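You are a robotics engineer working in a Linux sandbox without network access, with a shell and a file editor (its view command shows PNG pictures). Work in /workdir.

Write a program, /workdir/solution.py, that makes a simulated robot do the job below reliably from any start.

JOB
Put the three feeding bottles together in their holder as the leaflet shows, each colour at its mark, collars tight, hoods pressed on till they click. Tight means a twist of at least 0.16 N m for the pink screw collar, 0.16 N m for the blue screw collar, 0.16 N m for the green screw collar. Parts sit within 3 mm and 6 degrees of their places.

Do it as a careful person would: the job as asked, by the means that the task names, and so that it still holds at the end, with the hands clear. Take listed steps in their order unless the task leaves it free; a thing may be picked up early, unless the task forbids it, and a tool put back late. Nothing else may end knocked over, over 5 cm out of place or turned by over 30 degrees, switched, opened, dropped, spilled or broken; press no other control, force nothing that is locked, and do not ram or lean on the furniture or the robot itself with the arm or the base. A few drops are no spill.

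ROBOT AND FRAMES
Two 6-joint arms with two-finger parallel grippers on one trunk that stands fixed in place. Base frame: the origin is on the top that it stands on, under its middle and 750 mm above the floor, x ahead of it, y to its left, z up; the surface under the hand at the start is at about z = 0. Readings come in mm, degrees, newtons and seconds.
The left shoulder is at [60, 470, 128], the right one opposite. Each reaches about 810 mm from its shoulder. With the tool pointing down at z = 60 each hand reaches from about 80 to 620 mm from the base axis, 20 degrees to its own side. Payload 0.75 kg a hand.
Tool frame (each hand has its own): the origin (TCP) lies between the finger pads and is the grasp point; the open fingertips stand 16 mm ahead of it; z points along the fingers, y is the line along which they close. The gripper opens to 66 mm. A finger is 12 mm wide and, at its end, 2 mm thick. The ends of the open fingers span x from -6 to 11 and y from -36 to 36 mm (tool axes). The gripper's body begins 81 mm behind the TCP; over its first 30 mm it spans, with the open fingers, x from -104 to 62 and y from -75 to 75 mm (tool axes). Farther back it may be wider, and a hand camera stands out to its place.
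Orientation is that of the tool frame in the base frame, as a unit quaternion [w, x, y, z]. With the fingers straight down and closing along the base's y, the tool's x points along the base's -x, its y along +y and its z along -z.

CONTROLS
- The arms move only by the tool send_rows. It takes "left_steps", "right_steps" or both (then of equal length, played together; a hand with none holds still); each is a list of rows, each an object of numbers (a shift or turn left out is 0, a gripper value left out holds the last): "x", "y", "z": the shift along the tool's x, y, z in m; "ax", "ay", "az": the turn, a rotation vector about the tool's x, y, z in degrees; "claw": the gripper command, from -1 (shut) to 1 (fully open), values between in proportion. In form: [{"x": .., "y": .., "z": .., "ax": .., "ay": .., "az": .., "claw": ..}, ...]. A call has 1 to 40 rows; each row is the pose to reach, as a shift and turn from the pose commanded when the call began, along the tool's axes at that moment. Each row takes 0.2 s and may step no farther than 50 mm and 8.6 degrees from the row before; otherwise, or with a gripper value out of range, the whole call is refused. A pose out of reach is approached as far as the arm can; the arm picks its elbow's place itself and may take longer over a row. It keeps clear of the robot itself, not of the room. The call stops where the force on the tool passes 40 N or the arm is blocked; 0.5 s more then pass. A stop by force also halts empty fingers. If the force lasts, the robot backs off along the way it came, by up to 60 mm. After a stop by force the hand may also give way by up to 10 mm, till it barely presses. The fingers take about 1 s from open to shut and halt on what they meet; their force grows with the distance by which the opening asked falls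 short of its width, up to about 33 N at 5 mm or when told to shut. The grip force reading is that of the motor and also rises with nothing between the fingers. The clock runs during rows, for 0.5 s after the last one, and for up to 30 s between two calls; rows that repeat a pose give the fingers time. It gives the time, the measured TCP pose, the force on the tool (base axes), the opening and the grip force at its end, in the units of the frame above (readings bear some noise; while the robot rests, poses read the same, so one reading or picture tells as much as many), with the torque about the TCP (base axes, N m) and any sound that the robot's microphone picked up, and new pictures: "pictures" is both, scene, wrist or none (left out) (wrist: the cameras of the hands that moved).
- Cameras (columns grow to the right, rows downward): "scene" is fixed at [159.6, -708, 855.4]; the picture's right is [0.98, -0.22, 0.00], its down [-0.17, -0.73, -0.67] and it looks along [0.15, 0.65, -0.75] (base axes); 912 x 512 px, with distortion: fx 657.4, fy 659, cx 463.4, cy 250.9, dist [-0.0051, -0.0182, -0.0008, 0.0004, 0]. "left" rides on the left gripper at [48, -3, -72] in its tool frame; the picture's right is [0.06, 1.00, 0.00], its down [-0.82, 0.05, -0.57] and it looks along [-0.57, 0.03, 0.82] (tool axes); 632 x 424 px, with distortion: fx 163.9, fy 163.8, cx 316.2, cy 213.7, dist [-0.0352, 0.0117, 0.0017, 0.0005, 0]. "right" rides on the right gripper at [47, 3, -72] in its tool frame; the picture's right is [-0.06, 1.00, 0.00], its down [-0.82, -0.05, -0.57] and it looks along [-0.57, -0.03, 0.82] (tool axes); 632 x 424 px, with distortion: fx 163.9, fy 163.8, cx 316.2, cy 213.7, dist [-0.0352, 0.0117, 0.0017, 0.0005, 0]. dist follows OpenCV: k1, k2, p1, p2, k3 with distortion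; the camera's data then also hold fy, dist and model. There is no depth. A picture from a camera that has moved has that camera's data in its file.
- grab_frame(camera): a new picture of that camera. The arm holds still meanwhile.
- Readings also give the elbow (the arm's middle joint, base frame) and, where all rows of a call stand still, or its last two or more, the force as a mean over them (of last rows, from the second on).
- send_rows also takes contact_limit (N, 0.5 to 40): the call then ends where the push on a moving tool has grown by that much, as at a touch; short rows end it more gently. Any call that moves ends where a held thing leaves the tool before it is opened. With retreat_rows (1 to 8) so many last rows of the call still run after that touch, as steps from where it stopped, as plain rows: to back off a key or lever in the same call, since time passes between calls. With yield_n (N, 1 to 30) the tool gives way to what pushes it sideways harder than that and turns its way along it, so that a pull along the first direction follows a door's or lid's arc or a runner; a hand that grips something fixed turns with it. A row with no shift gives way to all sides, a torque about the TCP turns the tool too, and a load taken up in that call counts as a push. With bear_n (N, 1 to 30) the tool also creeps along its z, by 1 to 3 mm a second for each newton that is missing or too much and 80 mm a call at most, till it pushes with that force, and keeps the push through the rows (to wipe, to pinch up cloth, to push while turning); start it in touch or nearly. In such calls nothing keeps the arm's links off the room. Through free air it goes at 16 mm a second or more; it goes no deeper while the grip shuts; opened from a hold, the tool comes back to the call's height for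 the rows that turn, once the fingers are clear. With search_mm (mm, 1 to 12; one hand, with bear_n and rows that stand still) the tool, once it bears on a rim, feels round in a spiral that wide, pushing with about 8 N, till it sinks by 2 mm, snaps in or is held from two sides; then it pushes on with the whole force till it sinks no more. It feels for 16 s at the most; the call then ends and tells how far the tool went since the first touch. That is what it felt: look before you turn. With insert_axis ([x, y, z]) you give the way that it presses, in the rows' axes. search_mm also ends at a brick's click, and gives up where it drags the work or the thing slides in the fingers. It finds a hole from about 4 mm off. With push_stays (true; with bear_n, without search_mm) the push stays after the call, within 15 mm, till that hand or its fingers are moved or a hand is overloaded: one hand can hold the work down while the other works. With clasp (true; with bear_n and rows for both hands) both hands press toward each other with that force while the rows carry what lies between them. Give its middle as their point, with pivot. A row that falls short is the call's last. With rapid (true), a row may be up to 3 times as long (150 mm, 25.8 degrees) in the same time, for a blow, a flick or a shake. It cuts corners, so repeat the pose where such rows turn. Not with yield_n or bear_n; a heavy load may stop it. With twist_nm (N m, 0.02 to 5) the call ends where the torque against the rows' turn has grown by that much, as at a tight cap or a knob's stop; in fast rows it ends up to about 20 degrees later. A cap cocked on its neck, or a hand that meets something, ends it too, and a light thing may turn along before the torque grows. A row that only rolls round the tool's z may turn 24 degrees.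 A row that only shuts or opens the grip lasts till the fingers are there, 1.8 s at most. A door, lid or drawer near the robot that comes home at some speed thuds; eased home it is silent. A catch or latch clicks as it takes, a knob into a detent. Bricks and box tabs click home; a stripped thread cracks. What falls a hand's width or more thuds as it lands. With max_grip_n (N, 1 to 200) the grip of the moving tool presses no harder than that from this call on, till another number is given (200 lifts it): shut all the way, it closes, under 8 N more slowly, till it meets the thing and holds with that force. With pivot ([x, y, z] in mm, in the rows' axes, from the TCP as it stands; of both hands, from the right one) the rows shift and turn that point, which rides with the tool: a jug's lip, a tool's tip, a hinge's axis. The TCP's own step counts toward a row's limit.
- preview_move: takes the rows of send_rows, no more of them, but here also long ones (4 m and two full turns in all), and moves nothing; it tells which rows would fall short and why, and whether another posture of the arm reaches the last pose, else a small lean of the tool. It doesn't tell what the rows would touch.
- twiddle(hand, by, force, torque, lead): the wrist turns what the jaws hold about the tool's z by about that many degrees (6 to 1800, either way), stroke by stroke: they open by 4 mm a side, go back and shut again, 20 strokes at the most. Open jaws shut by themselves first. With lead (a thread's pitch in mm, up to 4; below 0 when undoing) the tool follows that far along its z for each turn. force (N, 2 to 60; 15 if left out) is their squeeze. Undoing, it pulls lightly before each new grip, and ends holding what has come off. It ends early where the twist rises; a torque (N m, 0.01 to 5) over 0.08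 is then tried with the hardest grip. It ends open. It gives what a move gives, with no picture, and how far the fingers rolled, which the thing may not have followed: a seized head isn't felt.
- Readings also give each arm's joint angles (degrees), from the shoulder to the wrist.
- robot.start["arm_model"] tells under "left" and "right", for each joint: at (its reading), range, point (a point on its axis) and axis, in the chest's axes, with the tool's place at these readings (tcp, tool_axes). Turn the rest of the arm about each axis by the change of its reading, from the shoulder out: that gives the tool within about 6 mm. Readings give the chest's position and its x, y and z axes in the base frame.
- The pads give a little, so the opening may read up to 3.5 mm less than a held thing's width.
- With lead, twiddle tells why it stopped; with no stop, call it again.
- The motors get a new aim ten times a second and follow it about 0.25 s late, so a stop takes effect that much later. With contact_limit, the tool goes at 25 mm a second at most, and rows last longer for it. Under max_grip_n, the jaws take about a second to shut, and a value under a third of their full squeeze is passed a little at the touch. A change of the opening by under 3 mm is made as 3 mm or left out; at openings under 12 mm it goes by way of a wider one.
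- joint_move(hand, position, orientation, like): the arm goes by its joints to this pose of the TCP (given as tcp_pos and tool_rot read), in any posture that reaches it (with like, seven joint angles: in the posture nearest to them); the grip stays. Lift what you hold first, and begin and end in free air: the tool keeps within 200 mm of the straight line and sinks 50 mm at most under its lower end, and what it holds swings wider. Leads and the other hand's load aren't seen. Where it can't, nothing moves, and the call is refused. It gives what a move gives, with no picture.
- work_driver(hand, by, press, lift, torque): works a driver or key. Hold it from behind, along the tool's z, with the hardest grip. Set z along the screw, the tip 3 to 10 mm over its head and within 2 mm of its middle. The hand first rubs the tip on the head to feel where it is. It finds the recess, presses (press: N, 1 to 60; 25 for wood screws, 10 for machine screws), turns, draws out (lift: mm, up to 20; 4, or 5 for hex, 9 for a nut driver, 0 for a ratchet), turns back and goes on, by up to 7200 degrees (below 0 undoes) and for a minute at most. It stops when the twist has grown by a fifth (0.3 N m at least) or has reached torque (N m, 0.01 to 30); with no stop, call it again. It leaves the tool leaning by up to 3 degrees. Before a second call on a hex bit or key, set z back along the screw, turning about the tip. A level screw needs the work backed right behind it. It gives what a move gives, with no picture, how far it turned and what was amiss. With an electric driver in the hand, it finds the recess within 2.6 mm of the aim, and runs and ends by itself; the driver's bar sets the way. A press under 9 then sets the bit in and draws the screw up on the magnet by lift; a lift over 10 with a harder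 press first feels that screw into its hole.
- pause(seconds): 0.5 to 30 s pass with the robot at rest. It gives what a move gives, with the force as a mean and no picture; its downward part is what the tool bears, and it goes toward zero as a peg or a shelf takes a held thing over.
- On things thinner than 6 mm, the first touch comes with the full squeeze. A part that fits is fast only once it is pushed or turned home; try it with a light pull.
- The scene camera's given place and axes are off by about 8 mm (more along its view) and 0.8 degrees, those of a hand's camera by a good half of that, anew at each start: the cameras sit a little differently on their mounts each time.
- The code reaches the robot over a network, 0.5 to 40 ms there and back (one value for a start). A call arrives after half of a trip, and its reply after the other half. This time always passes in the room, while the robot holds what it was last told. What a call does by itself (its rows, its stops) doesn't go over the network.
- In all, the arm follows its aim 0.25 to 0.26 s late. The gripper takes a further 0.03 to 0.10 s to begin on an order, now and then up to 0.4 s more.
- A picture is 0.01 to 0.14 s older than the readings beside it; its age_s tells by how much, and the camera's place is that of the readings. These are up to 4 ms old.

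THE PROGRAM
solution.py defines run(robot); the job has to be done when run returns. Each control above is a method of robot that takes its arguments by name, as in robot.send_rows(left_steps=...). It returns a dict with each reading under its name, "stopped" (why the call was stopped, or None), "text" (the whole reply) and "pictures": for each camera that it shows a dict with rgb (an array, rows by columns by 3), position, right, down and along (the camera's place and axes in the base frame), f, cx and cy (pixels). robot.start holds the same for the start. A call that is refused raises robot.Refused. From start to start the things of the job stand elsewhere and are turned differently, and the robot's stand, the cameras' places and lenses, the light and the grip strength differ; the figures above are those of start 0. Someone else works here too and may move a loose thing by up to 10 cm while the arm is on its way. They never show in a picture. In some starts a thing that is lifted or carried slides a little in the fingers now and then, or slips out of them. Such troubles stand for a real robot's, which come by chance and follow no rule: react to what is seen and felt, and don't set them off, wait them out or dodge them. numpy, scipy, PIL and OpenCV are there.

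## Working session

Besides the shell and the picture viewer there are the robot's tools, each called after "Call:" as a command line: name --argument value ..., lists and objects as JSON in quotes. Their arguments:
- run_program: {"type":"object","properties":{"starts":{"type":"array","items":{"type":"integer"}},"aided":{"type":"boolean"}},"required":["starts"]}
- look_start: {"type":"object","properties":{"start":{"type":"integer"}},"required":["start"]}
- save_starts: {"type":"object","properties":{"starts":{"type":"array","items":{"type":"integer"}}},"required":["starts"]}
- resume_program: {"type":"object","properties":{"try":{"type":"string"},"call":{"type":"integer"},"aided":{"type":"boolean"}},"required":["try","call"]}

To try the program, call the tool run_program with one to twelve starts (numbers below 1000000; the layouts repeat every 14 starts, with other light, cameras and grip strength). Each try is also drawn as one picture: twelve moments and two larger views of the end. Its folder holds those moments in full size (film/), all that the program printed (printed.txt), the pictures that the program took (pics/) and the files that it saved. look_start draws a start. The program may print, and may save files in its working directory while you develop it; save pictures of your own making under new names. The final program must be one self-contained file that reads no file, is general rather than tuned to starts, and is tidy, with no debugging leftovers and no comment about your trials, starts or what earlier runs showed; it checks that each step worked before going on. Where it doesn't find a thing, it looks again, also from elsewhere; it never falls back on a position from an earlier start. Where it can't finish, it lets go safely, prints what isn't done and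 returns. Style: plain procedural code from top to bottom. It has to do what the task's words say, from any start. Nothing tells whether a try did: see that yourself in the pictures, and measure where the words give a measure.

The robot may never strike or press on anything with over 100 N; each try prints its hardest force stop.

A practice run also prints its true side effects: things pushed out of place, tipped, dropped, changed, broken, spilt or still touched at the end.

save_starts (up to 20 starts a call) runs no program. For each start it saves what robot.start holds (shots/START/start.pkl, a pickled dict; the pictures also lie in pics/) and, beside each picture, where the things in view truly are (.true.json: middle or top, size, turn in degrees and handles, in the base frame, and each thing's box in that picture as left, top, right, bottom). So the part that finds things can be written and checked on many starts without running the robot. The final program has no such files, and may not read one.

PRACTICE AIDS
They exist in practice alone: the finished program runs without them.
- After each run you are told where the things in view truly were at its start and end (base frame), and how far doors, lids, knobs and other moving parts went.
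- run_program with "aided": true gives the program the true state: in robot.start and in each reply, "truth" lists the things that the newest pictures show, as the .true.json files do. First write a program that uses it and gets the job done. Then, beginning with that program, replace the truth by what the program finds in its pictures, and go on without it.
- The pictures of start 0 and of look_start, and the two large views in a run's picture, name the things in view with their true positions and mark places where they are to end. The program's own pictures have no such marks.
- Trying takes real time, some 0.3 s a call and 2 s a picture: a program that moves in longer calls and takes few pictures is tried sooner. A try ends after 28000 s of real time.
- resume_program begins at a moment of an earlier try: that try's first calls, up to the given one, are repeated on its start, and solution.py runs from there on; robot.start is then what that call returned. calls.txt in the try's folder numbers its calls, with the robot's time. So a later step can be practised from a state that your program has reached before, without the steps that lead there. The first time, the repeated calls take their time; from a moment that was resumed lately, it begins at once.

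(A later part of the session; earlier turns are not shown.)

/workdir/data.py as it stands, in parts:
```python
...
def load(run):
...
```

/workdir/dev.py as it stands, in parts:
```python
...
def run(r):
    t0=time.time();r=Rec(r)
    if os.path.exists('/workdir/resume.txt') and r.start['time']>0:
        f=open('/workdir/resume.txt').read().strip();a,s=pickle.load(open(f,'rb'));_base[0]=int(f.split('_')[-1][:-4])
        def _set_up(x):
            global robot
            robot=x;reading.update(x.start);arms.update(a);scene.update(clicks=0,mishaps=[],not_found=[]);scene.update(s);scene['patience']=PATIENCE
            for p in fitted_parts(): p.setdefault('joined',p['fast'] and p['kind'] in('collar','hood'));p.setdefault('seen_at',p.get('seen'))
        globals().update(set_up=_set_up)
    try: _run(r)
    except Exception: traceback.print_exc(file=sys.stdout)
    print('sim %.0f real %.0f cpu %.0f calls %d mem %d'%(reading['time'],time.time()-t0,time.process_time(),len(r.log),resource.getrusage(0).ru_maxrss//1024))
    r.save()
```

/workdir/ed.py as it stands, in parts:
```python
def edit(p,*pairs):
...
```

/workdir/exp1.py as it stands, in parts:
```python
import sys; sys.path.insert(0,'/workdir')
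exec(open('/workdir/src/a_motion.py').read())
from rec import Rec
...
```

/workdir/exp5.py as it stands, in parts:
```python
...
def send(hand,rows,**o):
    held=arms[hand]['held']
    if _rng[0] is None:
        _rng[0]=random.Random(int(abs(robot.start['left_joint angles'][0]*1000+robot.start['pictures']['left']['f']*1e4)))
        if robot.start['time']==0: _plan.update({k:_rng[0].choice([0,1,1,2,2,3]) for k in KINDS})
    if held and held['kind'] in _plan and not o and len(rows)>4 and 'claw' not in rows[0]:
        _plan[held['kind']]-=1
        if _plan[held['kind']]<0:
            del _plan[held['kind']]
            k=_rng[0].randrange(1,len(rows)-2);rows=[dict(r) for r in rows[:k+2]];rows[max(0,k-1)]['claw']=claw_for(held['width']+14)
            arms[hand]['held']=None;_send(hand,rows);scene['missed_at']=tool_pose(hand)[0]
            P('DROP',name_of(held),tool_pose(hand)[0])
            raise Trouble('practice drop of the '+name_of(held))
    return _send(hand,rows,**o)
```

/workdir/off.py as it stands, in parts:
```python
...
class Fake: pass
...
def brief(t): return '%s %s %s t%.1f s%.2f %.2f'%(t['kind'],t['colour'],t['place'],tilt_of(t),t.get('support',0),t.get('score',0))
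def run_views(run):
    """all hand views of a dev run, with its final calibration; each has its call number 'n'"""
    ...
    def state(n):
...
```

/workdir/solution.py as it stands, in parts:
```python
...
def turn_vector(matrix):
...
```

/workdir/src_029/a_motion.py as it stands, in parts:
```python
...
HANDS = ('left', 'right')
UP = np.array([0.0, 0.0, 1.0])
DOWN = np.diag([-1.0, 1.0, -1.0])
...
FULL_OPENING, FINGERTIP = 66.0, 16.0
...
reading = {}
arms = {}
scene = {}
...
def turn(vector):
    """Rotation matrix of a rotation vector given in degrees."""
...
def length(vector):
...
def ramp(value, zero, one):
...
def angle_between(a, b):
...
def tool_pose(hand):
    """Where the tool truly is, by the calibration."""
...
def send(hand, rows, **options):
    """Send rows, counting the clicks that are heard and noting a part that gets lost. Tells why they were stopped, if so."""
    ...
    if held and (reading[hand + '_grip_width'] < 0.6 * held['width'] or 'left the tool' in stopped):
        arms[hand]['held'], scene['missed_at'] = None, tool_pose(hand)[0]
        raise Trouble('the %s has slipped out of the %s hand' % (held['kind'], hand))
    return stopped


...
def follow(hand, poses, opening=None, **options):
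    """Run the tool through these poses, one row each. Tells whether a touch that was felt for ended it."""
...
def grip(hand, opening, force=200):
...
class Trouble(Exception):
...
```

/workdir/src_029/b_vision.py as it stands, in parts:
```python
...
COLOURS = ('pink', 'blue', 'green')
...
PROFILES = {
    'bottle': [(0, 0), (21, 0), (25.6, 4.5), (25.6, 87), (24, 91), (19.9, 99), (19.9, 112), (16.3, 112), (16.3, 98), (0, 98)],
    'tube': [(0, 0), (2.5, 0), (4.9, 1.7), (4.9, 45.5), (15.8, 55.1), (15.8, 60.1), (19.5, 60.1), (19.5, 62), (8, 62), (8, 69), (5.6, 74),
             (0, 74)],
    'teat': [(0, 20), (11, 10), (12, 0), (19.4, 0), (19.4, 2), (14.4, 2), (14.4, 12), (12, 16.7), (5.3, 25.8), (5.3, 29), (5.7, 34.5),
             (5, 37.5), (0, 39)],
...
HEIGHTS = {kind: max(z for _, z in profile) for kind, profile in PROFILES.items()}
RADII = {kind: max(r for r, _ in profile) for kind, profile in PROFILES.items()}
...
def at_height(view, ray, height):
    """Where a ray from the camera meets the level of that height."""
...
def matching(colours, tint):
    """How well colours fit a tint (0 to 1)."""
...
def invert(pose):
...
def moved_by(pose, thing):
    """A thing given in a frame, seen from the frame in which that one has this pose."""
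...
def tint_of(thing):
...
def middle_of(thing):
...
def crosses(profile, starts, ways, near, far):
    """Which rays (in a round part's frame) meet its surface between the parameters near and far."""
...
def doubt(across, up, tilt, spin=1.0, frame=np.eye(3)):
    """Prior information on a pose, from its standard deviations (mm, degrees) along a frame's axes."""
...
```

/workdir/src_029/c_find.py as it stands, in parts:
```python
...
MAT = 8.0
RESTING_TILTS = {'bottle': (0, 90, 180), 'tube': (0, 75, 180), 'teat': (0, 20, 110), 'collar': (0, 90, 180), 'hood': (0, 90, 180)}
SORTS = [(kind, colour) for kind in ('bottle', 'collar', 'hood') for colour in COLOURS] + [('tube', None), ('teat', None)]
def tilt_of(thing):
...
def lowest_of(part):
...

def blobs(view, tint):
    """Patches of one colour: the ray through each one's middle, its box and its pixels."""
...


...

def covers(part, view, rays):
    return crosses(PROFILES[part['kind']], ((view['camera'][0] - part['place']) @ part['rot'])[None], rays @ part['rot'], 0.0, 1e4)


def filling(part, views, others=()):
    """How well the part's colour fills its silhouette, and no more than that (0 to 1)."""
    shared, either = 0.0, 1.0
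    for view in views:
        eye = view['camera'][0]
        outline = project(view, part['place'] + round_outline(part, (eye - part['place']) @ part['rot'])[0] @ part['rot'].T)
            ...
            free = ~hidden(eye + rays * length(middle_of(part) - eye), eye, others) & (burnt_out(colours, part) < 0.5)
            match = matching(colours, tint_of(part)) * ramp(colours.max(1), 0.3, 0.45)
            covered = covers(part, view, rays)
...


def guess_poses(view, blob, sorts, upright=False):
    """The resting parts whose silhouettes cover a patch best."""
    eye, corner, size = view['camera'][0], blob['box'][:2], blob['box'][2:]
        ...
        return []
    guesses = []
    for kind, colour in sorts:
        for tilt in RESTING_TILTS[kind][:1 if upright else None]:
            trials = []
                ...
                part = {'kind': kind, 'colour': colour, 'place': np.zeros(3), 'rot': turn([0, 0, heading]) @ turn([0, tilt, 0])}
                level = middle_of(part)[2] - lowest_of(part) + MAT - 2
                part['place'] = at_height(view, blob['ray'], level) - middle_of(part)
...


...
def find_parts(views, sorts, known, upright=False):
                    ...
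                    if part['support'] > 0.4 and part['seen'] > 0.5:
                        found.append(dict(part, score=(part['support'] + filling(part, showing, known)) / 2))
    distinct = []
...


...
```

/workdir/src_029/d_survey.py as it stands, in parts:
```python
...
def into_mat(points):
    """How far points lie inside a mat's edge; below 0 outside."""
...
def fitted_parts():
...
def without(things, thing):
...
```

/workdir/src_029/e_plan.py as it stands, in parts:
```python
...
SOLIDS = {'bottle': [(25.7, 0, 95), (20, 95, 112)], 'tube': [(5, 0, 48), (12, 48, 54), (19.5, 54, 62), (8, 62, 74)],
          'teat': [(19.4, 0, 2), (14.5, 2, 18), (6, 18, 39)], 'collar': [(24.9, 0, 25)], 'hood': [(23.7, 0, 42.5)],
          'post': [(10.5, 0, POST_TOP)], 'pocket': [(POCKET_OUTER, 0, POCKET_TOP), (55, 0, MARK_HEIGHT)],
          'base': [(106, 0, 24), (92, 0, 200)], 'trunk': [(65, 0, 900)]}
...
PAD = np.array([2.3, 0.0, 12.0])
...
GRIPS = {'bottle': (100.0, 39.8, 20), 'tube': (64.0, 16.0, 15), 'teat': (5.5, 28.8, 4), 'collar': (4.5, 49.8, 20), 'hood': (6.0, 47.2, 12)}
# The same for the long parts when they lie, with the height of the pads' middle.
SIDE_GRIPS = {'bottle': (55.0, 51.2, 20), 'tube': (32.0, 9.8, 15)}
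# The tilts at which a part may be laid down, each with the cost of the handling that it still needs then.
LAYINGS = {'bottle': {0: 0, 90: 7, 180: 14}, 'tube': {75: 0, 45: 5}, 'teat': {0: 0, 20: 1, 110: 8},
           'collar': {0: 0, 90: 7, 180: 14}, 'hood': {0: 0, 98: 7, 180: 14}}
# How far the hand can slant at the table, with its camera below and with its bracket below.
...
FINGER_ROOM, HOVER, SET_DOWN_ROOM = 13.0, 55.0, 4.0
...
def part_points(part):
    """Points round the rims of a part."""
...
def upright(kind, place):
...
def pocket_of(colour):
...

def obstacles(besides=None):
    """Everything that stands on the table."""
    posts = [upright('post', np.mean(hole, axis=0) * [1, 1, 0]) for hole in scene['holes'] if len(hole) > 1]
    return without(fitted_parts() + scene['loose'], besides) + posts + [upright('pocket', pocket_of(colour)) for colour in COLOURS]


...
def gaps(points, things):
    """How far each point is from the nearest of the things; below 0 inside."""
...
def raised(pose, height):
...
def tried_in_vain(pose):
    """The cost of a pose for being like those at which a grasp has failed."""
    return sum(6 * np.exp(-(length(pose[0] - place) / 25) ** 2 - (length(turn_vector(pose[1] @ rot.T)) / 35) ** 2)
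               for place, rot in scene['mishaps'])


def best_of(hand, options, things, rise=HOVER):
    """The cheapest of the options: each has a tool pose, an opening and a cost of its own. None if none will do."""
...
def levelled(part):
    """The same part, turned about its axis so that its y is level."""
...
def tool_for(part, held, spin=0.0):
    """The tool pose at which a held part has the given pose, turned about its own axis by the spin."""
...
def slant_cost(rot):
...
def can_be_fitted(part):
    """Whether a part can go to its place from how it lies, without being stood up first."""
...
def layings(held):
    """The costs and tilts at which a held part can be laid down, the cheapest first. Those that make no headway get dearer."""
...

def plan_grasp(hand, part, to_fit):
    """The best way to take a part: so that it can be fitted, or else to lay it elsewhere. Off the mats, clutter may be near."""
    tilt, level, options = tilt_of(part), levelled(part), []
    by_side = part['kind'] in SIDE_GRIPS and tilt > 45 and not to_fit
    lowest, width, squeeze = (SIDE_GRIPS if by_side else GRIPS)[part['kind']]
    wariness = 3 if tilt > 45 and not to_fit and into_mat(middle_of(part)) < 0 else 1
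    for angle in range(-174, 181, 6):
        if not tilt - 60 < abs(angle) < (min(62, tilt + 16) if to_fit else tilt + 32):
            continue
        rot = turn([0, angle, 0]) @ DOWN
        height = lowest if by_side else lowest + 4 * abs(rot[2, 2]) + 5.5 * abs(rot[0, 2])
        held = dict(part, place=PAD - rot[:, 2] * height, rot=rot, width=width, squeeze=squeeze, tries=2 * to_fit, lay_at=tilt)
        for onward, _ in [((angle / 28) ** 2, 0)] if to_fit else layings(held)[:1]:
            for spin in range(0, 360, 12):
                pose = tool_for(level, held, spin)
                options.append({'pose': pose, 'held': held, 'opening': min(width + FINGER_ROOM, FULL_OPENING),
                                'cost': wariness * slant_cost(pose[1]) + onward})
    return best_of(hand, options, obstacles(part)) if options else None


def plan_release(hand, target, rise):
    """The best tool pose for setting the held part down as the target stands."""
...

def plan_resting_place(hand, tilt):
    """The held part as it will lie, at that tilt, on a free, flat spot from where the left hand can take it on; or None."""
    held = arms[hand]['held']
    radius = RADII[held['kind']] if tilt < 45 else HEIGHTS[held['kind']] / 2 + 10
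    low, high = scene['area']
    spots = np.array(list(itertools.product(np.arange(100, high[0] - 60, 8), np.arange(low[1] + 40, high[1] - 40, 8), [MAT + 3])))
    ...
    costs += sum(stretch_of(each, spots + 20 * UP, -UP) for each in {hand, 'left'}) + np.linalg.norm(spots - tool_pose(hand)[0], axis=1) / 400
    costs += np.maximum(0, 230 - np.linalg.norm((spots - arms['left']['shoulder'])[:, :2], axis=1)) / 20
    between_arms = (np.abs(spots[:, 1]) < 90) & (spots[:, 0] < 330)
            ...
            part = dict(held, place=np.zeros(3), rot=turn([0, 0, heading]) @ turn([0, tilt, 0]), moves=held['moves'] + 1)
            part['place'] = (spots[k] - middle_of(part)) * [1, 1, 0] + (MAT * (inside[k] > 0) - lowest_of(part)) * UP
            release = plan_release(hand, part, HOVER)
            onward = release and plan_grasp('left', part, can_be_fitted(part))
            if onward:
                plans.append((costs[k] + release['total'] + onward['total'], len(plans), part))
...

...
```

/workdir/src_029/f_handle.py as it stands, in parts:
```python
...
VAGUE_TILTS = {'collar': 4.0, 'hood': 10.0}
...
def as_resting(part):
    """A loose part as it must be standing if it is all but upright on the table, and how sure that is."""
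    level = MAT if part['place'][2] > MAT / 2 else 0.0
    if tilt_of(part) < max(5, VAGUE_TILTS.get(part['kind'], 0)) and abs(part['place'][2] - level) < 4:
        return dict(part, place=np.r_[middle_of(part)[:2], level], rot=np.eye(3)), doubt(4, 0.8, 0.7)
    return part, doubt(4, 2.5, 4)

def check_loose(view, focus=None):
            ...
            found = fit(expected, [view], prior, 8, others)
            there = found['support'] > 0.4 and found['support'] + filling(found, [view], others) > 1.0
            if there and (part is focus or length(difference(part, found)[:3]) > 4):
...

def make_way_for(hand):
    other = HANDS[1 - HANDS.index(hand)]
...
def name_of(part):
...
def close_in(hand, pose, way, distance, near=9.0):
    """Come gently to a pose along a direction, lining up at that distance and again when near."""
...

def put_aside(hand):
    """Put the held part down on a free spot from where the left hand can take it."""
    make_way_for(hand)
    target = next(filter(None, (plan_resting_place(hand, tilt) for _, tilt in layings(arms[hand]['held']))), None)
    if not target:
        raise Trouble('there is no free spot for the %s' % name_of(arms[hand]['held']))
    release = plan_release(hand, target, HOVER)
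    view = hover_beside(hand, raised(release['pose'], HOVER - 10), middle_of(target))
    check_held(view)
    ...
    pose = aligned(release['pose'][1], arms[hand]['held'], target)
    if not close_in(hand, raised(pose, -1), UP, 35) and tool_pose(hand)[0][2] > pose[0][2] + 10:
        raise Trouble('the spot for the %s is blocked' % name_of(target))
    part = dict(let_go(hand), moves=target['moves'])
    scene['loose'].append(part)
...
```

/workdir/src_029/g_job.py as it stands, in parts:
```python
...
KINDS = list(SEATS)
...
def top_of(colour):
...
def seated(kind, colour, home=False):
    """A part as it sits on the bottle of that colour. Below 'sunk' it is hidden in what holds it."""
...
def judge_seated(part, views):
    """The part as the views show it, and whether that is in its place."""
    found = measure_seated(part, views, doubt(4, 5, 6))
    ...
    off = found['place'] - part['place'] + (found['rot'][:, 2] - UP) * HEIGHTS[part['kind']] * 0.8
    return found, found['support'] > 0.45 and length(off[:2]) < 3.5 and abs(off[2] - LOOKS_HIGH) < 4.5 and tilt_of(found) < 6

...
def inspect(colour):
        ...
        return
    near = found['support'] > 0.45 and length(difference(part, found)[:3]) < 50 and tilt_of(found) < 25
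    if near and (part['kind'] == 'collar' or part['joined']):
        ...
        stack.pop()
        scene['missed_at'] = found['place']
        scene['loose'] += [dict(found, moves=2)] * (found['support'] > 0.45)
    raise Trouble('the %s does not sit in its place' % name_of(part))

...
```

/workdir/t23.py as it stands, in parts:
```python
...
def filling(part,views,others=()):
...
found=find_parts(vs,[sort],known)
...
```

```bash
cd /workdir && cat exp4.py && cat > e1.py <<'EOF'
from ed import edit
edit('src/c_find.py',
("'bottle': (0, 90, 180), 'tube'","'bottle': (0, 90), 'tube'"),
('''def blobs(view, tint):''','''def unsupported(part, others):
    """How far a part would be sunk into the table, or afloat over it and all other things, if it lay so."""
    low = lowest_of(part)
    if scene['mats'] is None:
        return max(-low, low - MAT, 0)
    inside, props = into_mat(middle_of(part)), [thing for thing in others if thing['kind'] in SOLIDS] + fixtures()
    return max(MAT * (inside > 20) - low, min(low - MAT * (inside > -20), gaps(part_points(part), props).min()), 0)


def blobs(view, tint):'''),
('''def covers(part, view, rays):
    return crosses(PROFILES[part['kind']], ((view['camera'][0] - part['place']) @ part['rot'])[None], rays @ part['rot'], 0.0, 1e4)
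''','''def covers(part, view, rays):
    return crosses(PROFILES[part['kind']], ((view['camera'][0] - part['place']) @ part['rot'])[None], rays @ part['rot'], 0.0, 1e4)


def in_hollow(part, view, rays):
    """Which rays enter a part from below, where it is in shadow."""
    eye = (view['camera'][0] - part['place']) @ part['rot']
    return crosses([(0, 0), (RADII[part['kind']], 0)], eye[None], rays @ part['rot'], 0.0, 1e4) & (eye[2] < 0)
'''),
("match = matching(colours, tint_of(part)) * ramp(colours.max(1), 0.3, 0.45)",
 "match = matching(colours, tint_of(part)) * np.maximum(ramp(colours.max(1), 0.3, 0.45), in_hollow(part, view, rays))"),
('''    """The resting parts whose silhouettes cover a patch best."""''','''    """The parts, resting on the table or on top of a bottle, whose silhouettes cover a patch best."""'''),
('''    guesses = []
    for kind, colour in sorts:
''','''    perches = [top_of(colour) for colour, stack in scene['stacks'].items()
               if stack and length((at_height(view, blob['ray'], top_of(colour)) - pocket_of(colour))[:2]) < 45]
    guesses = []
    for (kind, colour), perch in itertools.product(sorts, [None] + perches):
'''),
("level = middle_of(part)[2] - lowest_of(part) + MAT - 2","level = perch or middle_of(part)[2] - lowest_of(part) + MAT - 2"),
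('''                        found.append(dict(part, score=(part['support'] + filling(part, showing, known)) / 2))''',
'''                        unlikely = 0.012 * max(unsupported(part, known) - 4, 0) * (not upright)
                        found.append(dict(part, score=(part['support'] + filling(part, showing, known)) / 2 - unlikely))'''),
)
edit('src/e_plan.py',
('''def obstacles(besides=None):
    """Everything that stands on the table."""
    posts = [upright('post', np.mean(hole, axis=0) * [1, 1, 0]) for hole in scene['holes'] if len(hole) > 1]
    return without(fitted_parts() + scene['loose'], besides) + posts + [upright('pocket', pocket_of(colour)) for colour in COLOURS]
''','''def fixtures():
    posts = [upright('post', np.mean(hole, axis=0) * [1, 1, 0]) for hole in scene['holes'] if len(hole) > 1]
    return posts + [upright('pocket', pocket_of(colour)) for colour in COLOURS]


def obstacles(besides=None):
    """All that is known to stand on the table."""
    return without(fitted_parts() + scene['loose'], besides) + fixtures()
'''))
edit('src/f_handle.py',
("there = found['support'] > 0.4 and found['support'] + filling(found, [view], others) > 1.0",
 "there = found['support'] > 0.4 and found['support'] + filling(found, [view], others) > 1.0 and unsupported(found, others) < 14"))
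EOF
python3 e1.py && python3 t23.py 029_start402 773 781 hood blue -v; python3 t23.py 029_start401 939 952 hood green -v | tail -5; python3 t23.py 029_start402 783 790 hood blue -v | tail -4;  python3 t23.py 029_start406 283 300 tube - -v -t
```

```text
exec(open('/workdir/dev.py').read())
_n=[0];_step=take_next_step
def take_next_step():
    _n[0]+=1
    if _n[0]>int(open('/workdir/steps.txt').read()): scene['patience']=0;return
    _step()
3 views; truth {((88.0, 83.0, 21.0), 180)}
    cand [88.02 84.36 33.91] t7 low 10.0 mat -129 s0.80 seen 1.00 fill 0.88 n3
    cand [90.16 82.11 24.85] t91 low 1.3 mat -126 s0.72 seen 1.00 fill 0.83 n3
    cand [88.94 81.99 22.99] t85 low -2.5 mat -126 s0.75 seen 1.00 fill 0.86 n3
    cand [87.92 82.65 20.92] t177 low -0.3 mat -129 s0.83 seen 1.00 fill 0.91 n3
[87.92 82.65 20.92] t177 low -0.3 score 0.87
    cand [354.41 396.67  27.32] t176 low 6.1 mat 61 s0.50 seen 1.00 fill 0.90 n4
    cand [353.98 397.95  43.62] t7 low 19.5 mat 64 s0.52 seen 1.00 fill 0.42 n4
    cand [353.22 398.91  35.16] t95 low 11.8 mat 66 s0.43 seen 1.00 fill 0.41 n4
    cand [354.29 396.72  27.46] t176 low 6.2 mat 61 s0.49 seen 1.00 fill 0.90 n4
[354.21 396.67  27.39] t176 low 6.1 score 0.70
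    cand [91.01 85.44 31.08] t86 low 6.0 mat -126 s0.54 seen 1.00 fill 0.41 n2
    cand [89.79 85.58 29.8 ] t89 low 6.0 mat -129 s0.56 seen 1.00 fill 0.41 n2
    cand [88.8  82.68 22.71] t178 low 1.5 mat -129 s0.73 seen 1.00 fill 0.80 n2
[89.1  83.   23.18] t176 low 1.9 score 0.79
6 views; truth {((234.0, 119.0, 100.0), 0), ((233.0, 200.0, 126.0), 75), ((207.0, 41.0, 100.0), 0)}
    cand [486.75 515.08   6.84] t88 low -11.8 mat -80 s0.49 seen 0.83 fill 0.74 n2
    cand [488.34 508.48  11.05] t101 low -12.7 mat -78 s0.48 seen 0.75 fill 0.71 n2
    cand [231.46 199.76 126.99] t75 low 112.9 mat -92 s0.81 seen 0.99 fill 0.86 n5
[231.46 199.76 126.99] t75 low 112.9 score 0.84
[486.75 515.08   6.84] t88 low -11.8 score 0.52
```

```bash
cd /workdir && cat > e1.py <<'EOF'
from ed import edit
edit('src/a_motion.py',
('''        arms[hand]['held'], scene['missed_at'] = None, tool_pose(hand)[0]
''','''        note_loss(hand)
'''))
edit('src/e_plan.py',
('''# The same for the long parts when they lie, with the height of the pads' middle.
SIDE_GRIPS = {'bottle': (55.0, 51.2, 20), 'tube': (32.0, 9.8, 15)}
''','''# The same for the long parts when they lie, with the heights for the pads' middle.
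SIDE_GRIPS = {'bottle': ((55.0,), 51.2, 20), 'tube': ((32.0, 12.0), 9.8, 15)}
# A collar or hood that is upside down is taken at this height, laid on the edge of its rim at this tilt, and tipped over it.
RIM_GRIP, ON_EDGE = 4.5, 76
'''),
("'collar': {0: 0, 90: 7, 180: 14}, 'hood': {0: 0, 98: 7, 180: 14}}","'collar': {0: 0, ON_EDGE: 4, 180: 14}, 'hood': {0: 0, ON_EDGE: 4, 180: 14}}"),
('''def plan_grasp(hand, part, to_fit):
    """The best way to take a part: so that it can be fitted, or else to lay it elsewhere. Off the mats, clutter may be near."""
    tilt, level, options = tilt_of(part), levelled(part), []
    by_side = part['kind'] in SIDE_GRIPS and tilt > 45 and not to_fit
    lowest, width, squeeze = (SIDE_GRIPS if by_side else GRIPS)[part['kind']]
    wariness = 3 if tilt > 45 and not to_fit and into_mat(middle_of(part)) < 0 else 1
    for angle in range(-174, 181, 6):
        if not tilt - 60 < abs(angle) < (min(62, tilt + 16) if to_fit else tilt + 32):
            continue
        rot = turn([0, angle, 0]) @ DOWN
        height = lowest if by_side else lowest + 4 * abs(rot[2, 2]) + 5.5 * abs(rot[0, 2])
        held = dict(part, place=PAD - rot[:, 2] * height, rot=rot, width=width, squeeze=squeeze, tries=2 * to_fit, lay_at=tilt)
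        for onward, _ in [((angle / 28) ** 2, 0)] if to_fit else layings(held)[:1]:
            for spin in range(0, 360, 12):
                pose = tool_for(level, held, spin)
                options.append({'pose': pose, 'held': held, 'opening': min(width + FINGER_ROOM, FULL_OPENING),
                                'cost': wariness * slant_cost(pose[1]) + onward})
    return best_of(hand, options, obstacles(part)) if options else None
''','''def proper_holds(part, to_fit):
    """The ways to hold a part across its axis: each time the part as it lies in the hand, and the tool poses that take it so."""
    tilt, level = tilt_of(part), levelled(part)
    by_side = part['kind'] in SIDE_GRIPS and tilt > 45 and not to_fit
    where, width, squeeze = (SIDE_GRIPS if by_side else GRIPS)[part['kind']]
    for angle in range(-174, 181, 6):
        if tilt - 60 < abs(angle) < (min(62, tilt + 16) if to_fit else tilt + 32):
            rot = turn([0, angle, 0]) @ DOWN
            for height in where if by_side else [RIM_GRIP if tilt > 140 else where + 4 * abs(rot[2, 2]) + 5.5 * abs(rot[0, 2])]:
                held = dict(part, place=PAD - rot[:, 2] * height, rot=rot, width=width, squeeze=squeeze)
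                yield held, [tool_for(level, held, spin) for spin in range(0, 360, 12)]


def rough_holds(part):
    """The same for closing on a part from above in any direction, which serves to get it out of a corner."""
    points = part_points(part) - middle_of(part)
    for heading, lean in itertools.product(range(0, 360, 15), (0, -15, 15, -30, 30)):
        rot = turn([0, 0, heading]) @ turn([0, lean, 0]) @ DOWN
        low, high = (points @ rot[:, 1]).min(), (points @ rot[:, 1]).max()
        pose = middle_of(part) + rot @ ([0, (low + high) / 2, 0] - PAD), rot
        if high - low < FULL_OPENING - 8:
            yield dict(moved_by(invert(pose), part), width=high - low, squeeze=GRIPS[part['kind']][2]), [pose]


def plan_grasp(hand, part, to_fit):
    """The best way to take a part: so that it can be fitted, or else to lay it elsewhere. Off the mats, clutter may be near."""
    lying, options = tilt_of(part) > 45 and not to_fit, []
    wariness = 3 if lying and into_mat(middle_of(part)) < 0 else 1
    for holds, risk in ((proper_holds(part, to_fit), 0), (rough_holds(part) if lying and part['kind'] not in SIDE_GRIPS else [], 8)):
        for held, poses in holds:
            held.update(tries=2 * to_fit, lay_at=tilt_of(part))
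            for onward, _ in [((angle_between(held['rot'][:, 2], -UP) / 28) ** 2, 0)] if to_fit else layings(held)[:1]:
                options += [{'pose': pose, 'held': held, 'opening': min(held['width'] + FINGER_ROOM, FULL_OPENING),
                             'cost': wariness * slant_cost(pose[1]) + onward + risk} for pose in poses]
    return best_of(hand, options, obstacles(part)) if options else None
'''),
('''def plan_resting_place(hand, tilt):
    """The held part as it will lie, at that tilt, on a free, flat spot from where the left hand can take it on; or None."""
    held = arms[hand]['held']
    radius = RADII[held['kind']] if tilt < 45 else HEIGHTS[held['kind']] / 2 + 10
''','''def rim_of(part):
    """The lowest point of a tilted part's rim."""
    return part['place'] + levelled(part)['rot'][:, 0] * RADII[part['kind']]


def tipped(part, tilt=0):
    """A part that rests on the edge of its rim, tipped over that edge to the given tilt."""
    rot = turn(levelled(part)['rot'][:, 1] * (tilt - tilt_of(part)))
    return moved_by((rim_of(part) - rot @ rim_of(part), rot), part)


def plan_resting_place(hand, tilt):
    """The held part as it will be laid, at that tilt, on a free, flat spot from where the left hand can take it on; or None."""
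    held = arms[hand]['held']
    radius = RADII[held['kind']] if tilt < 45 else HEIGHTS[held['kind']] * (1 if tilt == ON_EDGE else 0.5) + 10
'''),
('''    costs += np.maximum(0, 230 -''','''    costs += sum(6 * np.exp(-(np.linalg.norm((spots - place)[:, :2], axis=1) / 40) ** 2) for place, _ in scene['mishaps'])
    costs += np.maximum(0, 230 -'''),
('''            part['place'] = (spots[k] - middle_of(part)) * [1, 1, 0] + (MAT * (inside[k] > 0) - lowest_of(part)) * UP
            release = plan_release(hand, part, HOVER)
            onward = release and plan_grasp('left', part, can_be_fitted(part))
''','''            part['place'] = (spots[k] - middle_of(part)) * [1, 1, 0] + (MAT * (inside[k] > 0) - lowest_of(part)) * UP
            release, left = plan_release(hand, part, HOVER), tipped(part) if tilt == ON_EDGE else part
            onward = release and plan_grasp('left', left, can_be_fitted(left))
'''))
edit('src/f_handle.py',
('''def make_way_for(hand):''','''def note_loss(hand):
    """Strike off a part that has left the hand. If that was over its place, it may have fallen into it, which is to be checked."""
    held = arms[hand]['held']
    arms[hand]['held'], scene['missed_at'] = None, tool_pose(hand)[0]
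    for colour, stack in scene['stacks'].items():
        if len(stack) == KINDS.index(held['kind']) and held['colour'] in (None, colour):
            if length((scene['missed_at'] - pocket_of(colour))[:2]) < 41:
                stack.append(seated(held['kind'], colour))


def make_way_for(hand):'''),
('''def put_aside(hand):''','''def tip_upright(hand):
    """Tip the held part over the edge on which it rests till it all but stands, letting it turn between the pads."""
    (place, rot), held = tool_pose(hand), arms[hand]['held']
    part, pad = moved_by((place, rot), held), (PAD - held['place']) @ held['rot']
    stages = [tipped(part, tilt) for tilt in np.linspace(tilt_of(part), 20, 10)]
    grip(hand, 0, 4)
    follow(hand, [(stage['place'] + stage['rot'] @ pad - rot @ PAD - 2 * UP, rot) for stage in stages])
    arms[hand]['held'] = moved_by(invert(tool_pose(hand)), tipped(part))


def put_aside(hand):'''),
('''    target = next(filter(None, (plan_resting_place(hand, tilt) for _, tilt in layings(arms[hand]['held']))), None)
    if not target:
        raise Trouble('there is no free spot for the %s' % name_of(arms[hand]['held']))
    release = plan_release(hand, target, HOVER)
''','''    for _, tilt in layings(arms[hand]['held']):
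        target = plan_resting_place(hand, tilt)
        if target:
            break
    else:
        raise Trouble('there is no free spot for the %s' % name_of(arms[hand]['held']))
    release = plan_release(hand, target, HOVER)
    scene['mishaps'].append(release['pose'])
'''),
('''    if not close_in(hand, raised(pose, -1), UP, 35) and tool_pose(hand)[0][2] > pose[0][2] + 10:
        raise Trouble('the spot for the %s is blocked' % name_of(target))
''','''    if not close_in(hand, raised(pose, -1), UP, 35) and tool_pose(hand)[0][2] > pose[0][2] + 22:
        raise Trouble('the spot for the %s is blocked' % name_of(target))
    scene['mishaps'].pop()
    if tilt == ON_EDGE:
        tip_upright(hand)
'''))
edit('src/g_job.py',
('''    """The part as the views show it, and whether that is in its place."""''','''    """The part as the views show it (None if they don't: what lies far too deep is the part under it), and whether it is in its place."""'''),
('''    return found, found['support'] > 0.45 and length(off[:2])''','''    if found['support'] < 0.45 or off[2] < -10:
        return None, False
    return found, length(off[:2])'''),
('''    near = found['support'] > 0.45 and length''','''    near = found and length'''),
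('''        scene['missed_at'] = found['place']
        scene['loose'] += [dict(found, moves=2)] * (found['support'] > 0.45)
''','''        scene['missed_at'] = part['place']
        scene['loose'] += [dict(found, moves=2)] if found else []
'''))
edit('exp5.py',("arms[hand]['held']=None;_send(hand,rows);scene['missed_at']=tool_pose(hand)[0]","arms[hand]['held']=None;_send(hand,rows);arms[hand]['held']=held;note_loss(hand)"))
EOF
python3 e1.py && cat > t26.py <<'EOF'
"""t26.py RUN CALL kind: plan the grasp + laying for the loose parts of a kind in a recorded state"""
exec(open("off.py").read())
cv2.setNumThreads(1)
V=run_views(sys.argv[1]);n=int(sys.argv[2]);V.state(n);reading.update(V.log[n])
if '-c' in sys.argv: scene['mishaps']=[]
for p in [p for p in scene['loose'] if p['kind']==sys.argv[3]]:
    print(brief(p),len(scene['mishaps']))
    for k in range(int(sys.argv[4]) if len(sys.argv)>4 else 1):
        t0=time.time();gs=[g for g in (plan_grasp(h,p,False) for h in HANDS) if g]
        if not gs: print('  NO GRASP');break
        g=min(gs,key=lambda g:g['total']);h=g['hand'];arms[h]['held']=g['held'];t1=time.time();keep=scene['loose'];scene['loose']=without(keep,p)
        t=next(filter(None,(plan_resting_place(h,tl) for _,tl in layings(g['held']))),None);r=t and plan_release(h,t,HOVER)
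        print('  ',h,'axis',g['held']['rot'][:,2],'w%.0f pad%.0f slant%.0f h%.1f tot%.1f'%(g['held']['width'],(PAD-g['held']['place'])@g['held']['rot'][:,2],angle_between(g['pose'][1][:,2],-UP),g['hardship'],g['total']),'->',t and '%s t%.0f slant%.0f h%.1f'%(middle_of(t),tilt_of(t),angle_between(r['pose'][1][:,2],-UP),r['hardship']),'%.0fs %.0fs'%(t1-t0,time.time()-t1),flush=True)
        arms[h]['held']=None;scene['loose']=keep;scene['mishaps'].append(g['pose'])
EOF
ls runs/029_start405/state_88* runs/029_start409/state_34* runs/029_start403/state_2[56]*; (python3 t26.py 029_start409 344 teat 4 > o1.txt & python3 t26.py 029_start403 253 tube > o2.txt;  python3 t26.py 029_start405 885 hood >> o2.txt; wait); cat o1.txt o2.txt
```

```text
runs/029_start403/state_253.pkl
runs/029_start403/state_256.pkl
runs/029_start403/state_262.pkl
runs/029_start403/state_264.pkl
runs/029_start405/state_885.pkl
runs/029_start409/state_341.pkl
runs/029_start409/state_344.pkl
teat None [310.83 190.83  20.56] t113.5 s0.80 0.77 0
   left axis [-0.98  0.    0.21] w29 pad12 slant26 h2.2 tot15.1 -> [332.   399.59  20.24] t110 slant8 h0.3 0s 22s
   left axis [0.98 0.   0.21] w29 pad12 slant26 h2.6 tot15.4 -> [372.   367.59  20.24] t110 slant9 h0.5 1s 39s
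   left axis [-0.98  0.    0.21] w29 pad12 slant26 h8.2 tot21.1 -> [332.   399.59  20.24] t110 slant8 h0.3 2s 29s
   left axis [0.98 0.   0.21] w29 pad12 slant26 h8.6 tot21.4 -> [372.   367.59  20.24] t110 slant9 h0.5 2s 39s
tube None [259.98 474.36  12.25] t76.1 s0.67 0.73 0
   left axis [-0.99  0.   -0.1 ] w10 pad12 slant8 h2.1 tot2.2 -> [380.   389.82  21.87] t75 slant9 h0.6 0s 5s
hood blue [389.81 401.64  49.74] t175.3 s0.79 0.68 0
   left axis [-0.81  0.    0.59] w47 pad4 slant49 h0.7 tot10.2 -> [372.   458.98  36.04] t76 slant50 h0.7 0s 2s
```

```bash
cd /workdir && cat > e1.py <<'EOF'
from ed import edit
edit('src/e_plan.py',
('''    """The cost of a pose for being like those at which a grasp has failed."""
    return sum(6 * np.exp(-(length(pose[0] - place) / 25) ** 2 - (length(turn_vector(pose[1] @ rot.T)) / 35) ** 2)
               for place, rot in scene['mishaps'])
''','''    """The cost of a pose for setting the fingers as they were where something has gone wrong."""
    return sum(6 * np.exp(-(length(pose[0] - place) / 25) ** 2 - (length(turn_vector(pose[1] @ (rot * flip).T)) / 35) ** 2)
               for place, rot in scene['mishaps'] for flip in ([1, 1, 1], [-1, -1, 1]))
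'''))
EOF
python3 e1.py; sed -i "s/t=next(filter(None,(plan_resting_place(h,tl) for _,tl in layings(g\['held'\]))),None)/t='-q' not in sys.argv and next(filter(None,(plan_resting_place(h,tl) for _,tl in layings(g['held']))),None)/" t26.py; python3 t26.py 029_start409 344 teat 7 -q; cp exp4.py solution.py; echo 5 > steps.txt; echo runs/029_start405/state_885.pkl | sed 's#^#/workdir/#' > resume.txt; cat resume.txt
```

```text
teat None [310.83 190.83  20.56] t113.5 s0.80 0.77 0
   left axis [-0.98  0.    0.21] w29 pad12 slant26 h2.2 tot15.1 -> False 1s 0s
   left axis [-0.98  0.    0.21] w29 pad12 slant26 h8.2 tot21.1 -> False 2s 0s
   left axis [-0.28 -0.9   0.34] w46 pad17 slant15 h5.4 tot22.1 -> False 2s 0s
   left axis [0.98 0.   0.21] w29 pad12 slant26 h14.3 tot27.1 -> False 2s 0s
   left axis [-0.36 -0.9   0.25] w46 pad17 slant30 h9.1 tot28.1 -> False 2s 0s
   left axis [-0.5  -0.82  0.28] w46 pad16 slant15 h15.9 tot32.6 -> False 2s 0s
   left axis [-0.98  0.    0.21] w29 pad12 slant26 h20.6 tot33.5 -> False 2s 0s
/workdir/runs/029_start405/state_885.pkl
```

Call:
resume_program --try "029_start405" --call 885 --aided true

```text
start 405: the program ran to its end; ended at 1602 s after 60 calls; force stops 0; side effects: none; picture: runs/030_start405/film.png
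truly, at the start (base frame, mm): bottle holder middle [276.0, 178.0, 17.0], turned -90.0 degrees; pink feeding bottle middle [370.0, 445.0, 64.0], turned -90.0 degrees; air vent tube middle [289.0, 343.0, 45.0], turned 17.0 degrees; rubber teat middle [232.0, -20.0, 28.0], turned -90.0 degrees; blue feeding bottle middle [370.0, 370.0, 64.0], turned -90.0 degrees; air vent tube middle [227.0, 342.0, 45.0], turned 102.0 degrees; rubber teat middle [240.0, -111.0, 28.0], turned 106.0 degrees; green feeding bottle middle [331.0, 549.0, 64.0], turned -66.0 degrees; air vent tube middle [192.0, 435.0, 45.0], turned 103.0 degrees; rubber teat middle [215.0, -218.0, 25.0], turned 81.0 degrees; pink screw collar middle [298.0, -182.0, 21.0], turned 0.0 degrees; pink teat hood middle [405.0, -95.0, 29.0], turned -90.0 degrees; blue screw collar middle [315.0, -20.0, 21.0], turned -90.0 degrees; blue teat hood middle [405.0, -170.0, 29.0], turned -90.0 degrees; green screw collar middle [315.0, -95.0, 21.0], turned -90.0 degrees; green teat hood middle [405.0, -20.0, 29.0], turned -90.0 degrees
truly, at the end (base frame, mm): bottle holder middle [276.0, 178.0, 17.0], turned -90.0 degrees; pink feeding bottle middle [283.0, 260.0, 67.0], turned -129.0 degrees; blue feeding bottle middle [283.0, 178.0, 67.0], turned 175.0 degrees; green feeding bottle middle [283.0, 96.0, 67.0], turned 173.0 degrees; rubber teat middle [283.0, 178.0, 145.0], turned 28.0 degrees; pink screw collar middle [283.0, 260.0, 124.0], turned 173.0 degrees; pink teat hood middle [283.0, 260.0, 152.0], turned -81.0 degrees; blue screw collar middle [283.0, 178.0, 124.0], turned 82.0 degrees; blue teat hood middle [283.0, 178.0, 153.0], turned -21.0 degrees; green screw collar middle [283.0, 96.0, 124.0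], turned 44.0 degrees; green teat hood middle [283.0, 96.0, 152.0], turned -66.0 degrees; lantern base middle [437.0, 190.0, 20.0], turned -91.0 degrees; teat drying board middle [321.0, -95.0, 4.0], turned -90.0 degrees; bottle drying board middle [310.0, 445.0, 23.0], turned -90.0 degrees; rice bowl middle [480.0, -340.0, 32.0], turned -90.0 degrees; chayote middle [280.0, -500.0, 34.0], turned -130.0 degrees
things have moved round the blue hood
Not done: fitting the hood for blue
sim 1602 real 119 cpu 7 calls 61 mem 116
```

```bash
cd /workdir && cat runs/030_start405/trace.txt | cut -c1-160 | head -36
```

```text
[885 1501s] TAKE left blue hood [389.7 399.9  28.6] t175.3 s0.79/1.00 a126 h0.7 tries0 TRUE [387, 402, 29] t180 y-144
[888 1506s]    look [-0.3  1.6  0.9  9.   1.  -0.1] blue hood [389.3 401.5  29.4] t175.4 s0.86/1.00 ERR [ 2.3 -0.5  0.4] t175/180
[888 1506s] TROUBLE things have moved round the blue hood
[891 1510s] TAKE left blue hood [389.3 401.5  29.4] t175.4 s0.86/1.00 a132 h0.5 tries0 TRUE [387, 402, 29] t180 y-144
[893 1517s]    look [-0.1 -1.   0.1 -9.1 -1.8  0.1] blue hood [389.2 400.6  29.5] t175.2 s0.84/1.00 ERR [ 2.2 -1.4  0.5] t175/180
[895 1521s]    ease 1 True [-0.7 -0.6  0.5] [0.1, 1.2, 2.1] 
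[898 1524s]    ease 1 True [-0.5  1.  -1. ] [0.0, 1.0, 1.6] 
[899 1526s]    grip 47.0 9.7
[901 1528s]    held [ 1.6  0.8 -0.4  0.3 -0.2  0.3] s0.79/0.81 ERR [ 2.8 -1.1  0.1] t176/179 w47.0
[901 1528s] ASIDE left
[906 1542s]    held [-0.1 -0.2  0.3  0.2 -0.2  0.3] s0.70/0.82 ERR [ 7.8 20.4 -2.3] t76/71 w47.0
[908 1545s]    ease 1 True [-1.1  0.6  0.3] [0.7, -0.6, 1.8] 
[912 1550s]    settle 4 [-0.1 -0.6  1.1] [-0.2 -0.3  0.1]
[913 1551s]    ease 1 True [-0.1 -0.1  1.5] [-2.0, -0.2, 7.6] 
[914 1552s]    grip 47.2 4.3
[918 1558s]    look [-0.1 -0.2 -0.9 -0.2 -0.1  0. ] blue hood [371.8 452.2  28.8] t0.2 s0.83/1.00 ERR [ 2.8 -2.8 -0.2] t0/0
[918 1558s] TAKE left blue hood [371.8 452.2  28.8] t0.2 s0.83/1.00 a0 h0.5 tries2 TRUE [369, 455, 29] t0 y154
[922 1564s]    look [ 0.1  1.1  0.4 -0.3  0.1 -0. ] blue hood [371.9 453.3  29.2] t0.5 s0.86/1.00 ERR [ 2.9 -1.7  0.2] t0/0
[924 1568s]    ease 1 True [0.1 0.1 0.9] [0.6, 0.5, 2.3] 
[925 1569s]    ease 1 True [-0.6 -0.   0.1] [0.4, -0.5, 1.8] 
[926 1570s]    grip 48.3 9.4
[928 1572s]    held [ 0.4  0.9 -1.5  0.1 -0.1  0. ] s0.87/0.71 ERR [ 2.1 -1.8 -0.8] t0/0 w48.3
[928 1572s] SET blue
[933 1584s]    held [ 0.3 -0.  -0.1 -0.  -0.2 -0. ] s0.86/0.71 ERR [  2.9 -38.6  -0.1] t0/1 w48.3
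[933 1584s]    holder [-0.3  0.2 -0.   0.   0.   0. ] s0.87/0.35
[933 1584s]    seated blue collar 1 [ 1.4  0.1  1.2 -0.2  0.1  0. ] s0.83/0.75 
[935 1588s]    ease 1 True [-1.5  0.9 -0.6] [0.3, -1.3, 2.1] 
[937 1591s]    ease 1 True [-0.5 -1.8  0.4] [0.3, -0.9, 1.7] 
```

```bash
cd /workdir && cat > e1.py <<'EOF'
from ed import edit
edit('src/f_handle.py',
('''    """A loose part as it must be standing if it is all but upright on the table, and how sure that is."""
    level = MAT if part['place'][2] > MAT / 2 else 0.0
    if tilt_of(part) < max(5, VAGUE_TILTS.get(part['kind'], 0)) and abs(part['place'][2] - level) < 4:
        return dict(part, place=np.r_[middle_of(part)[:2], level], rot=np.eye(3)), doubt(4, 0.8, 0.7)
''','''    """A loose part as it must be standing if it is all but on end on the table, and how sure that is."""
    middle, height, upturned = middle_of(part), HEIGHTS[part['kind']], tilt_of(part) > 90
    level = MAT if middle[2] - height / 2 > MAT / 2 else 0.0
    if abs(tilt_of(part) - 180 * upturned) < max(5, VAGUE_TILTS.get(part['kind'], 0)) and abs(middle[2] - height / 2 - level) < 4:
        return dict(part, place=np.r_[middle[:2], level + height * upturned], rot=turn([0, 180 * upturned, 0])), doubt(4, 0.8, 0.7)
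'''))
edit('dev.py',("f=open('/workdir/resume.txt').read().strip();","f=min((l.split() for l in open('/workdir/resume.txt')),key=lambda l:abs(float(l[1])-r.start['time'])+abs(float(l[2])-r.start['left_tcp_pos'][0]))[0];"))
EOF
python3 e1.py; cat > rs.py <<'EOF'
"""rs.py RUN:call ...: write resume.txt for the latest states at or before these calls"""
import sys,glob,pickle,data
out=open('/workdir/resume.txt','w')
for spec in sys.argv[1:]:
    run,n=spec.split(':');d=glob.glob('/workdir/runs/%s*'%run)[0]
    k=max(k for k in (int(f.split('_')[-1][:-4]) for f in glob.glob(d+'/state_*.pkl')) if k<=int(n))
    e=data.load(run)[0][k];print(d+'/state_%d.pkl'%k,e['time'],e['left_tcp_pos'][0],file=out);print(run,k,e['time'])
EOF
python3 rs.py 029_start409:344 029_start403:253 029_start406:282 029_start402:774 029_start401:940; echo 12 > steps.txt
```

```text
Traceback (most recent call last):
  File "/workdir/rs.py", line 7, in <module>
    e=data.load(run)[0][k];print(d+'/state_%d.pkl'%k,e['time'],e['left_tcp_pos'][0],file=out);print(run,k,e['time'])
                                                     ~^^^^^^^^
KeyError: 'time'
```

```bash
cd /workdir && cat data.py rec.py | head -60
```

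```text
import pickle, glob, json, cv2, numpy as np, re
def load(run):
    d=sorted(glob.glob(f'/workdir/runs/{run}*'))[0]
    log=pickle.load(open(d+'/log.pkl','rb'))
    files={c:sorted(glob.glob(d+f'/pics/*_{c}.png'),key=lambda f:int(f.split('/')[-1].split('_')[0])) for c in('left','right','scene')}
    idx={c:0 for c in files}; out=[]; state=None
    for e in log:
        if 'left_tcp_pos' in e: state=e
        for c,p in e['pics'].items():
            f=files[c][idx[c]]; idx[c]+=1
            p=dict(p); p['file']=f; p['name']=c; p['state']=state; p['truth']=e.get('truth'); p['no']=int(f.split('/')[-1].split('_')[0])
            p['rgb']=cv2.imread(f)[:,:,::-1].copy()
            out.append(p)
    return log,out
"""Development only: records all robot calls."""
import pickle, time, sys, traceback
class Rec:
    def __init__(s,robot):
        s.r=robot;s.start=robot.start;s.Refused=robot.Refused;s.log=[];s.truth=robot.start.get('truth');s.note(robot.start,'start',{})
    def note(s,r,kind,kw):
        d={k:v for k,v in r.items() if k not in('pictures',)}
        d['pics']={c:{k:v for k,v in p.items() if k!='rgb'} for c,p in (r.get('pictures') or {}).items()}
        d['kind']=kind;d['n']=len(s.log);d['args']=kw;s.log.append(d)
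        if r.get('truth'): s.truth=r['truth']
    def __getattr__(s,name):
        f=getattr(s.r,name)
        def call(**kw):
            r=f(**kw);s.note(r,name,kw);return r
        return call
    def save(s): pickle.dump(s.log,open('log.pkl','wb'))
```

```bash
cd /workdir && cat > rs.py <<'EOF'
"""rs.py RUN:call ...: write resume.txt for the latest states at or before these calls (skipping those right after a picture)"""
import sys,glob,pickle
out=open('/workdir/resume.txt','w')
for spec in sys.argv[1:]:
    run,n=spec.split(':');d=glob.glob('/workdir/runs/%s*'%run)[0];log=pickle.load(open(d+'/log.pkl','rb'))
    k=max(k for k in (int(f.split('_')[-1][:-4]) for f in glob.glob(d+'/state_*.pkl')) if k<=int(n))
    e=[e for e in log[:k+1] if 'left_tcp_pos' in e][-1];print(d+'/state_%d.pkl'%k,e['time'],e['left_tcp_pos'][0],file=out);print(run,k,e['time'],log[k]['kind'])
EOF
python3 rs.py 029_start409:341 029_start403:256 029_start406:285 029_start402:774 029_start401:940; ls runs/029_start403/state_2[2-6]*
```

```text
029_start409 341 574.5 send_rows
029_start403 256 461.2 send_rows
029_start406 285 505.2 send_rows
029_start402 774 1284.0 send_rows
029_start401 939 1614.8 send_rows
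runs/029_start403/state_224.pkl
runs/029_start403/state_238.pkl
runs/029_start403/state_249.pkl
runs/029_start403/state_253.pkl
runs/029_start403/state_256.pkl
runs/029_start403/state_262.pkl
runs/029_start403/state_264.pkl
```

Call:
resume_program --try "029_start409" --call 341 --aided true

```text
start 409: the program ran to its end; ended at 815 s after 122 calls; force stops 0; side effects: none; picture: runs/031_start409/film.png
truly, at the start (base frame, mm): bottle holder middle [242.0, 186.0, 17.0], turned -81.0 degrees; pink feeding bottle middle [370.0, 445.0, 64.0], turned -90.0 degrees; air vent tube middle [309.0, 429.0, 45.0], turned 81.0 degrees; rubber teat middle [232.0, -20.0, 28.0], turned -90.0 degrees; blue feeding bottle middle [370.0, 370.0, 64.0], turned -90.0 degrees; air vent tube middle [307.0, 494.0, 45.0], turned 106.0 degrees; rubber teat middle [226.0, -78.0, 28.0], turned -79.0 degrees; green feeding bottle middle [370.0, 520.0, 64.0], turned -90.0 degrees; air vent tube middle [211.0, 493.0, 20.0], turned 89.0 degrees; rubber teat middle [214.0, -203.0, 28.0], turned 161.0 degrees; pink screw collar middle [303.0, -185.0, 21.0], turned 100.0 degrees; pink teat hood middle [405.0, -95.0, 29.0], turned -90.0 degrees; blue screw collar middle [315.0, -20.0, 21.0], turned -90.0 degrees; blue teat hood middle [405.0, -170.0, 29.0], turned -90.0 degrees; green screw collar middle [315.0, -95.0, 21.0], turned -90.0 degrees; green teat hood middle [405.0, -20.0, 29.0], turned -90.0 degrees
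truly, at the end (base frame, mm): bottle holder middle [242.0, 186.0, 17.0], turned -81.0 degrees; pink feeding bottle middle [235.0, 268.0, 67.0], turned -136.0 degrees; air vent tube middle [248.0, 187.0, 100.0], turned 77.0 degrees; rubber teat middle [263.0, 106.0, 145.0], turned -65.0 degrees; blue feeding bottle middle [248.0, 187.0, 67.0], turned -130.0 degrees; rubber teat middle [235.0, 269.0, 145.0], turned -101.0 degrees; green feeding bottle middle [262.0, 106.0, 67.0], turned -157.0 degrees; air vent tube middle [262.0, 106.0, 100.0], turned 1.0 degrees; rubber teat middle [248.0, 188.0, 145.0], turned 122.0 degrees; pink screw collar middle [303.0, -185.0, 21.0], turned 100.0 degrees; pink teat hood middle [405.0, -95.0, 29.0], turned -90.0 degrees; blue screw collar middle [315.0, -20.0, 21.0], turned -90.0 degrees; blue teat hood middle [405.0, -170.0, 29.0], turned -90.0 degrees; green screw collar middle [315.0, -95.0, 21.0], turned -90.0 degrees; green teat hood middle [405.0, -20.0, 29.0], turned -90.0 degrees; bottle drying board middle [310.0, 445.0, 23.0], turned -90.0 degrees
the way to the teat is blocked
the way to the teat is blocked
the teat has slipped out of the left hand
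the teat is not where it was
Not done: fitting the teat for green
Not done: fitting the collar for pink, blue, green
Not done: fitting the hood for pink, blue, green
sim 815 real 284 cpu 63 calls 123 mem 120
```

Call:
resume_program --try "029_start403" --call 256 --aided true

```text
start 403: the program ran to its end; ended at 605 s after 55 calls; force stops 0; side effects: none; picture: runs/032_start403/film.png
truly, at the start (base frame, mm): bottle holder middle [239.0, 192.0, 17.0], turned -90.0 degrees; pink feeding bottle middle [338.0, 448.0, 64.0], turned -77.0 degrees; air vent tube middle [207.0, 464.0, 19.0], turned 166.0 degrees; rubber teat middle [232.0, -17.0, 28.0], turned 14.0 degrees; blue feeding bottle middle [370.0, 370.0, 64.0], turned -90.0 degrees; air vent tube middle [248.0, 488.0, 45.0], turned -151.0 degrees; rubber teat middle [187.0, -106.0, 28.0], turned -85.0 degrees; green feeding bottle middle [370.0, 520.0, 64.0], turned -90.0 degrees; air vent tube middle [156.0, 350.0, 13.0], turned 59.0 degrees; rubber teat middle [224.0, -169.0, 28.0], turned 167.0 degrees; pink screw collar middle [306.0, -191.0, 21.0], turned 82.0 degrees; pink teat hood middle [383.0, -125.0, 29.0], turned -94.0 degrees; blue screw collar middle [298.0, -44.0, 21.0], turned -94.0 degrees; blue teat hood middle [378.0, -200.0, 29.0], turned -94.0 degrees; green screw collar middle [293.0, -119.0, 21.0], turned -94.0 degrees; green teat hood middle [388.0, -50.0, 29.0], turned -94.0 degrees
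truly, at the end (base frame, mm): bottle holder middle [239.0, 192.0, 17.0], turned -90.0 degrees; pink feeding bottle middle [245.0, 274.0, 67.0], turned -118.0 degrees; air vent tube middle [246.0, 192.0, 100.0], turned 99.0 degrees; rubber teat middle [232.0, -17.0, 28.0], turned 14.0 degrees; blue feeding bottle middle [245.0, 192.0, 67.0], turned -70.0 degrees; air vent tube middle [266.0, 506.0, 21.0], turned -9.0 degrees; rubber teat middle [187.0, -106.0, 28.0], turned -85.0 degrees; green feeding bottle middle [244.0, 110.0, 67.0], turned -159.0 degrees; air vent tube middle [245.0, 275.0, 100.0], turned 136.0 degrees; rubber teat middle [224.0, -169.0, 28.0], turned 167.0 degrees; pink screw collar middle [306.0, -191.0, 21.0], turned 82.0 degrees; pink teat hood middle [383.0, -125.0, 29.0], turned -94.0 degrees; blue screw collar middle [298.0, -44.0, 21.0], turned -94.0 degrees; blue teat hood middle [378.0, -200.0, 29.0], turned -94.0 degrees; green screw collar middle [293.0, -119.0, 21.0], turned -94.0 degrees; green teat hood middle [388.0, -50.0, 29.0], turned -94.0 degrees
the tube cannot be taken as it seems to lie
the tube cannot be taken as it seems to lie
the tube cannot be taken as it seems to lie
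the tube cannot be taken as it seems to lie
the tube cannot be taken as it seems to lie
the tube cannot be taken as it seems to lie
Not done: fitting the tube for green
Not done: fitting the teat for pink, blue, green
Not done: fitting the collar for pink, blue, green
Not done: fitting the hood for pink, blue, green
sim 605 real 133 cpu 26 calls 56 mem 121
```

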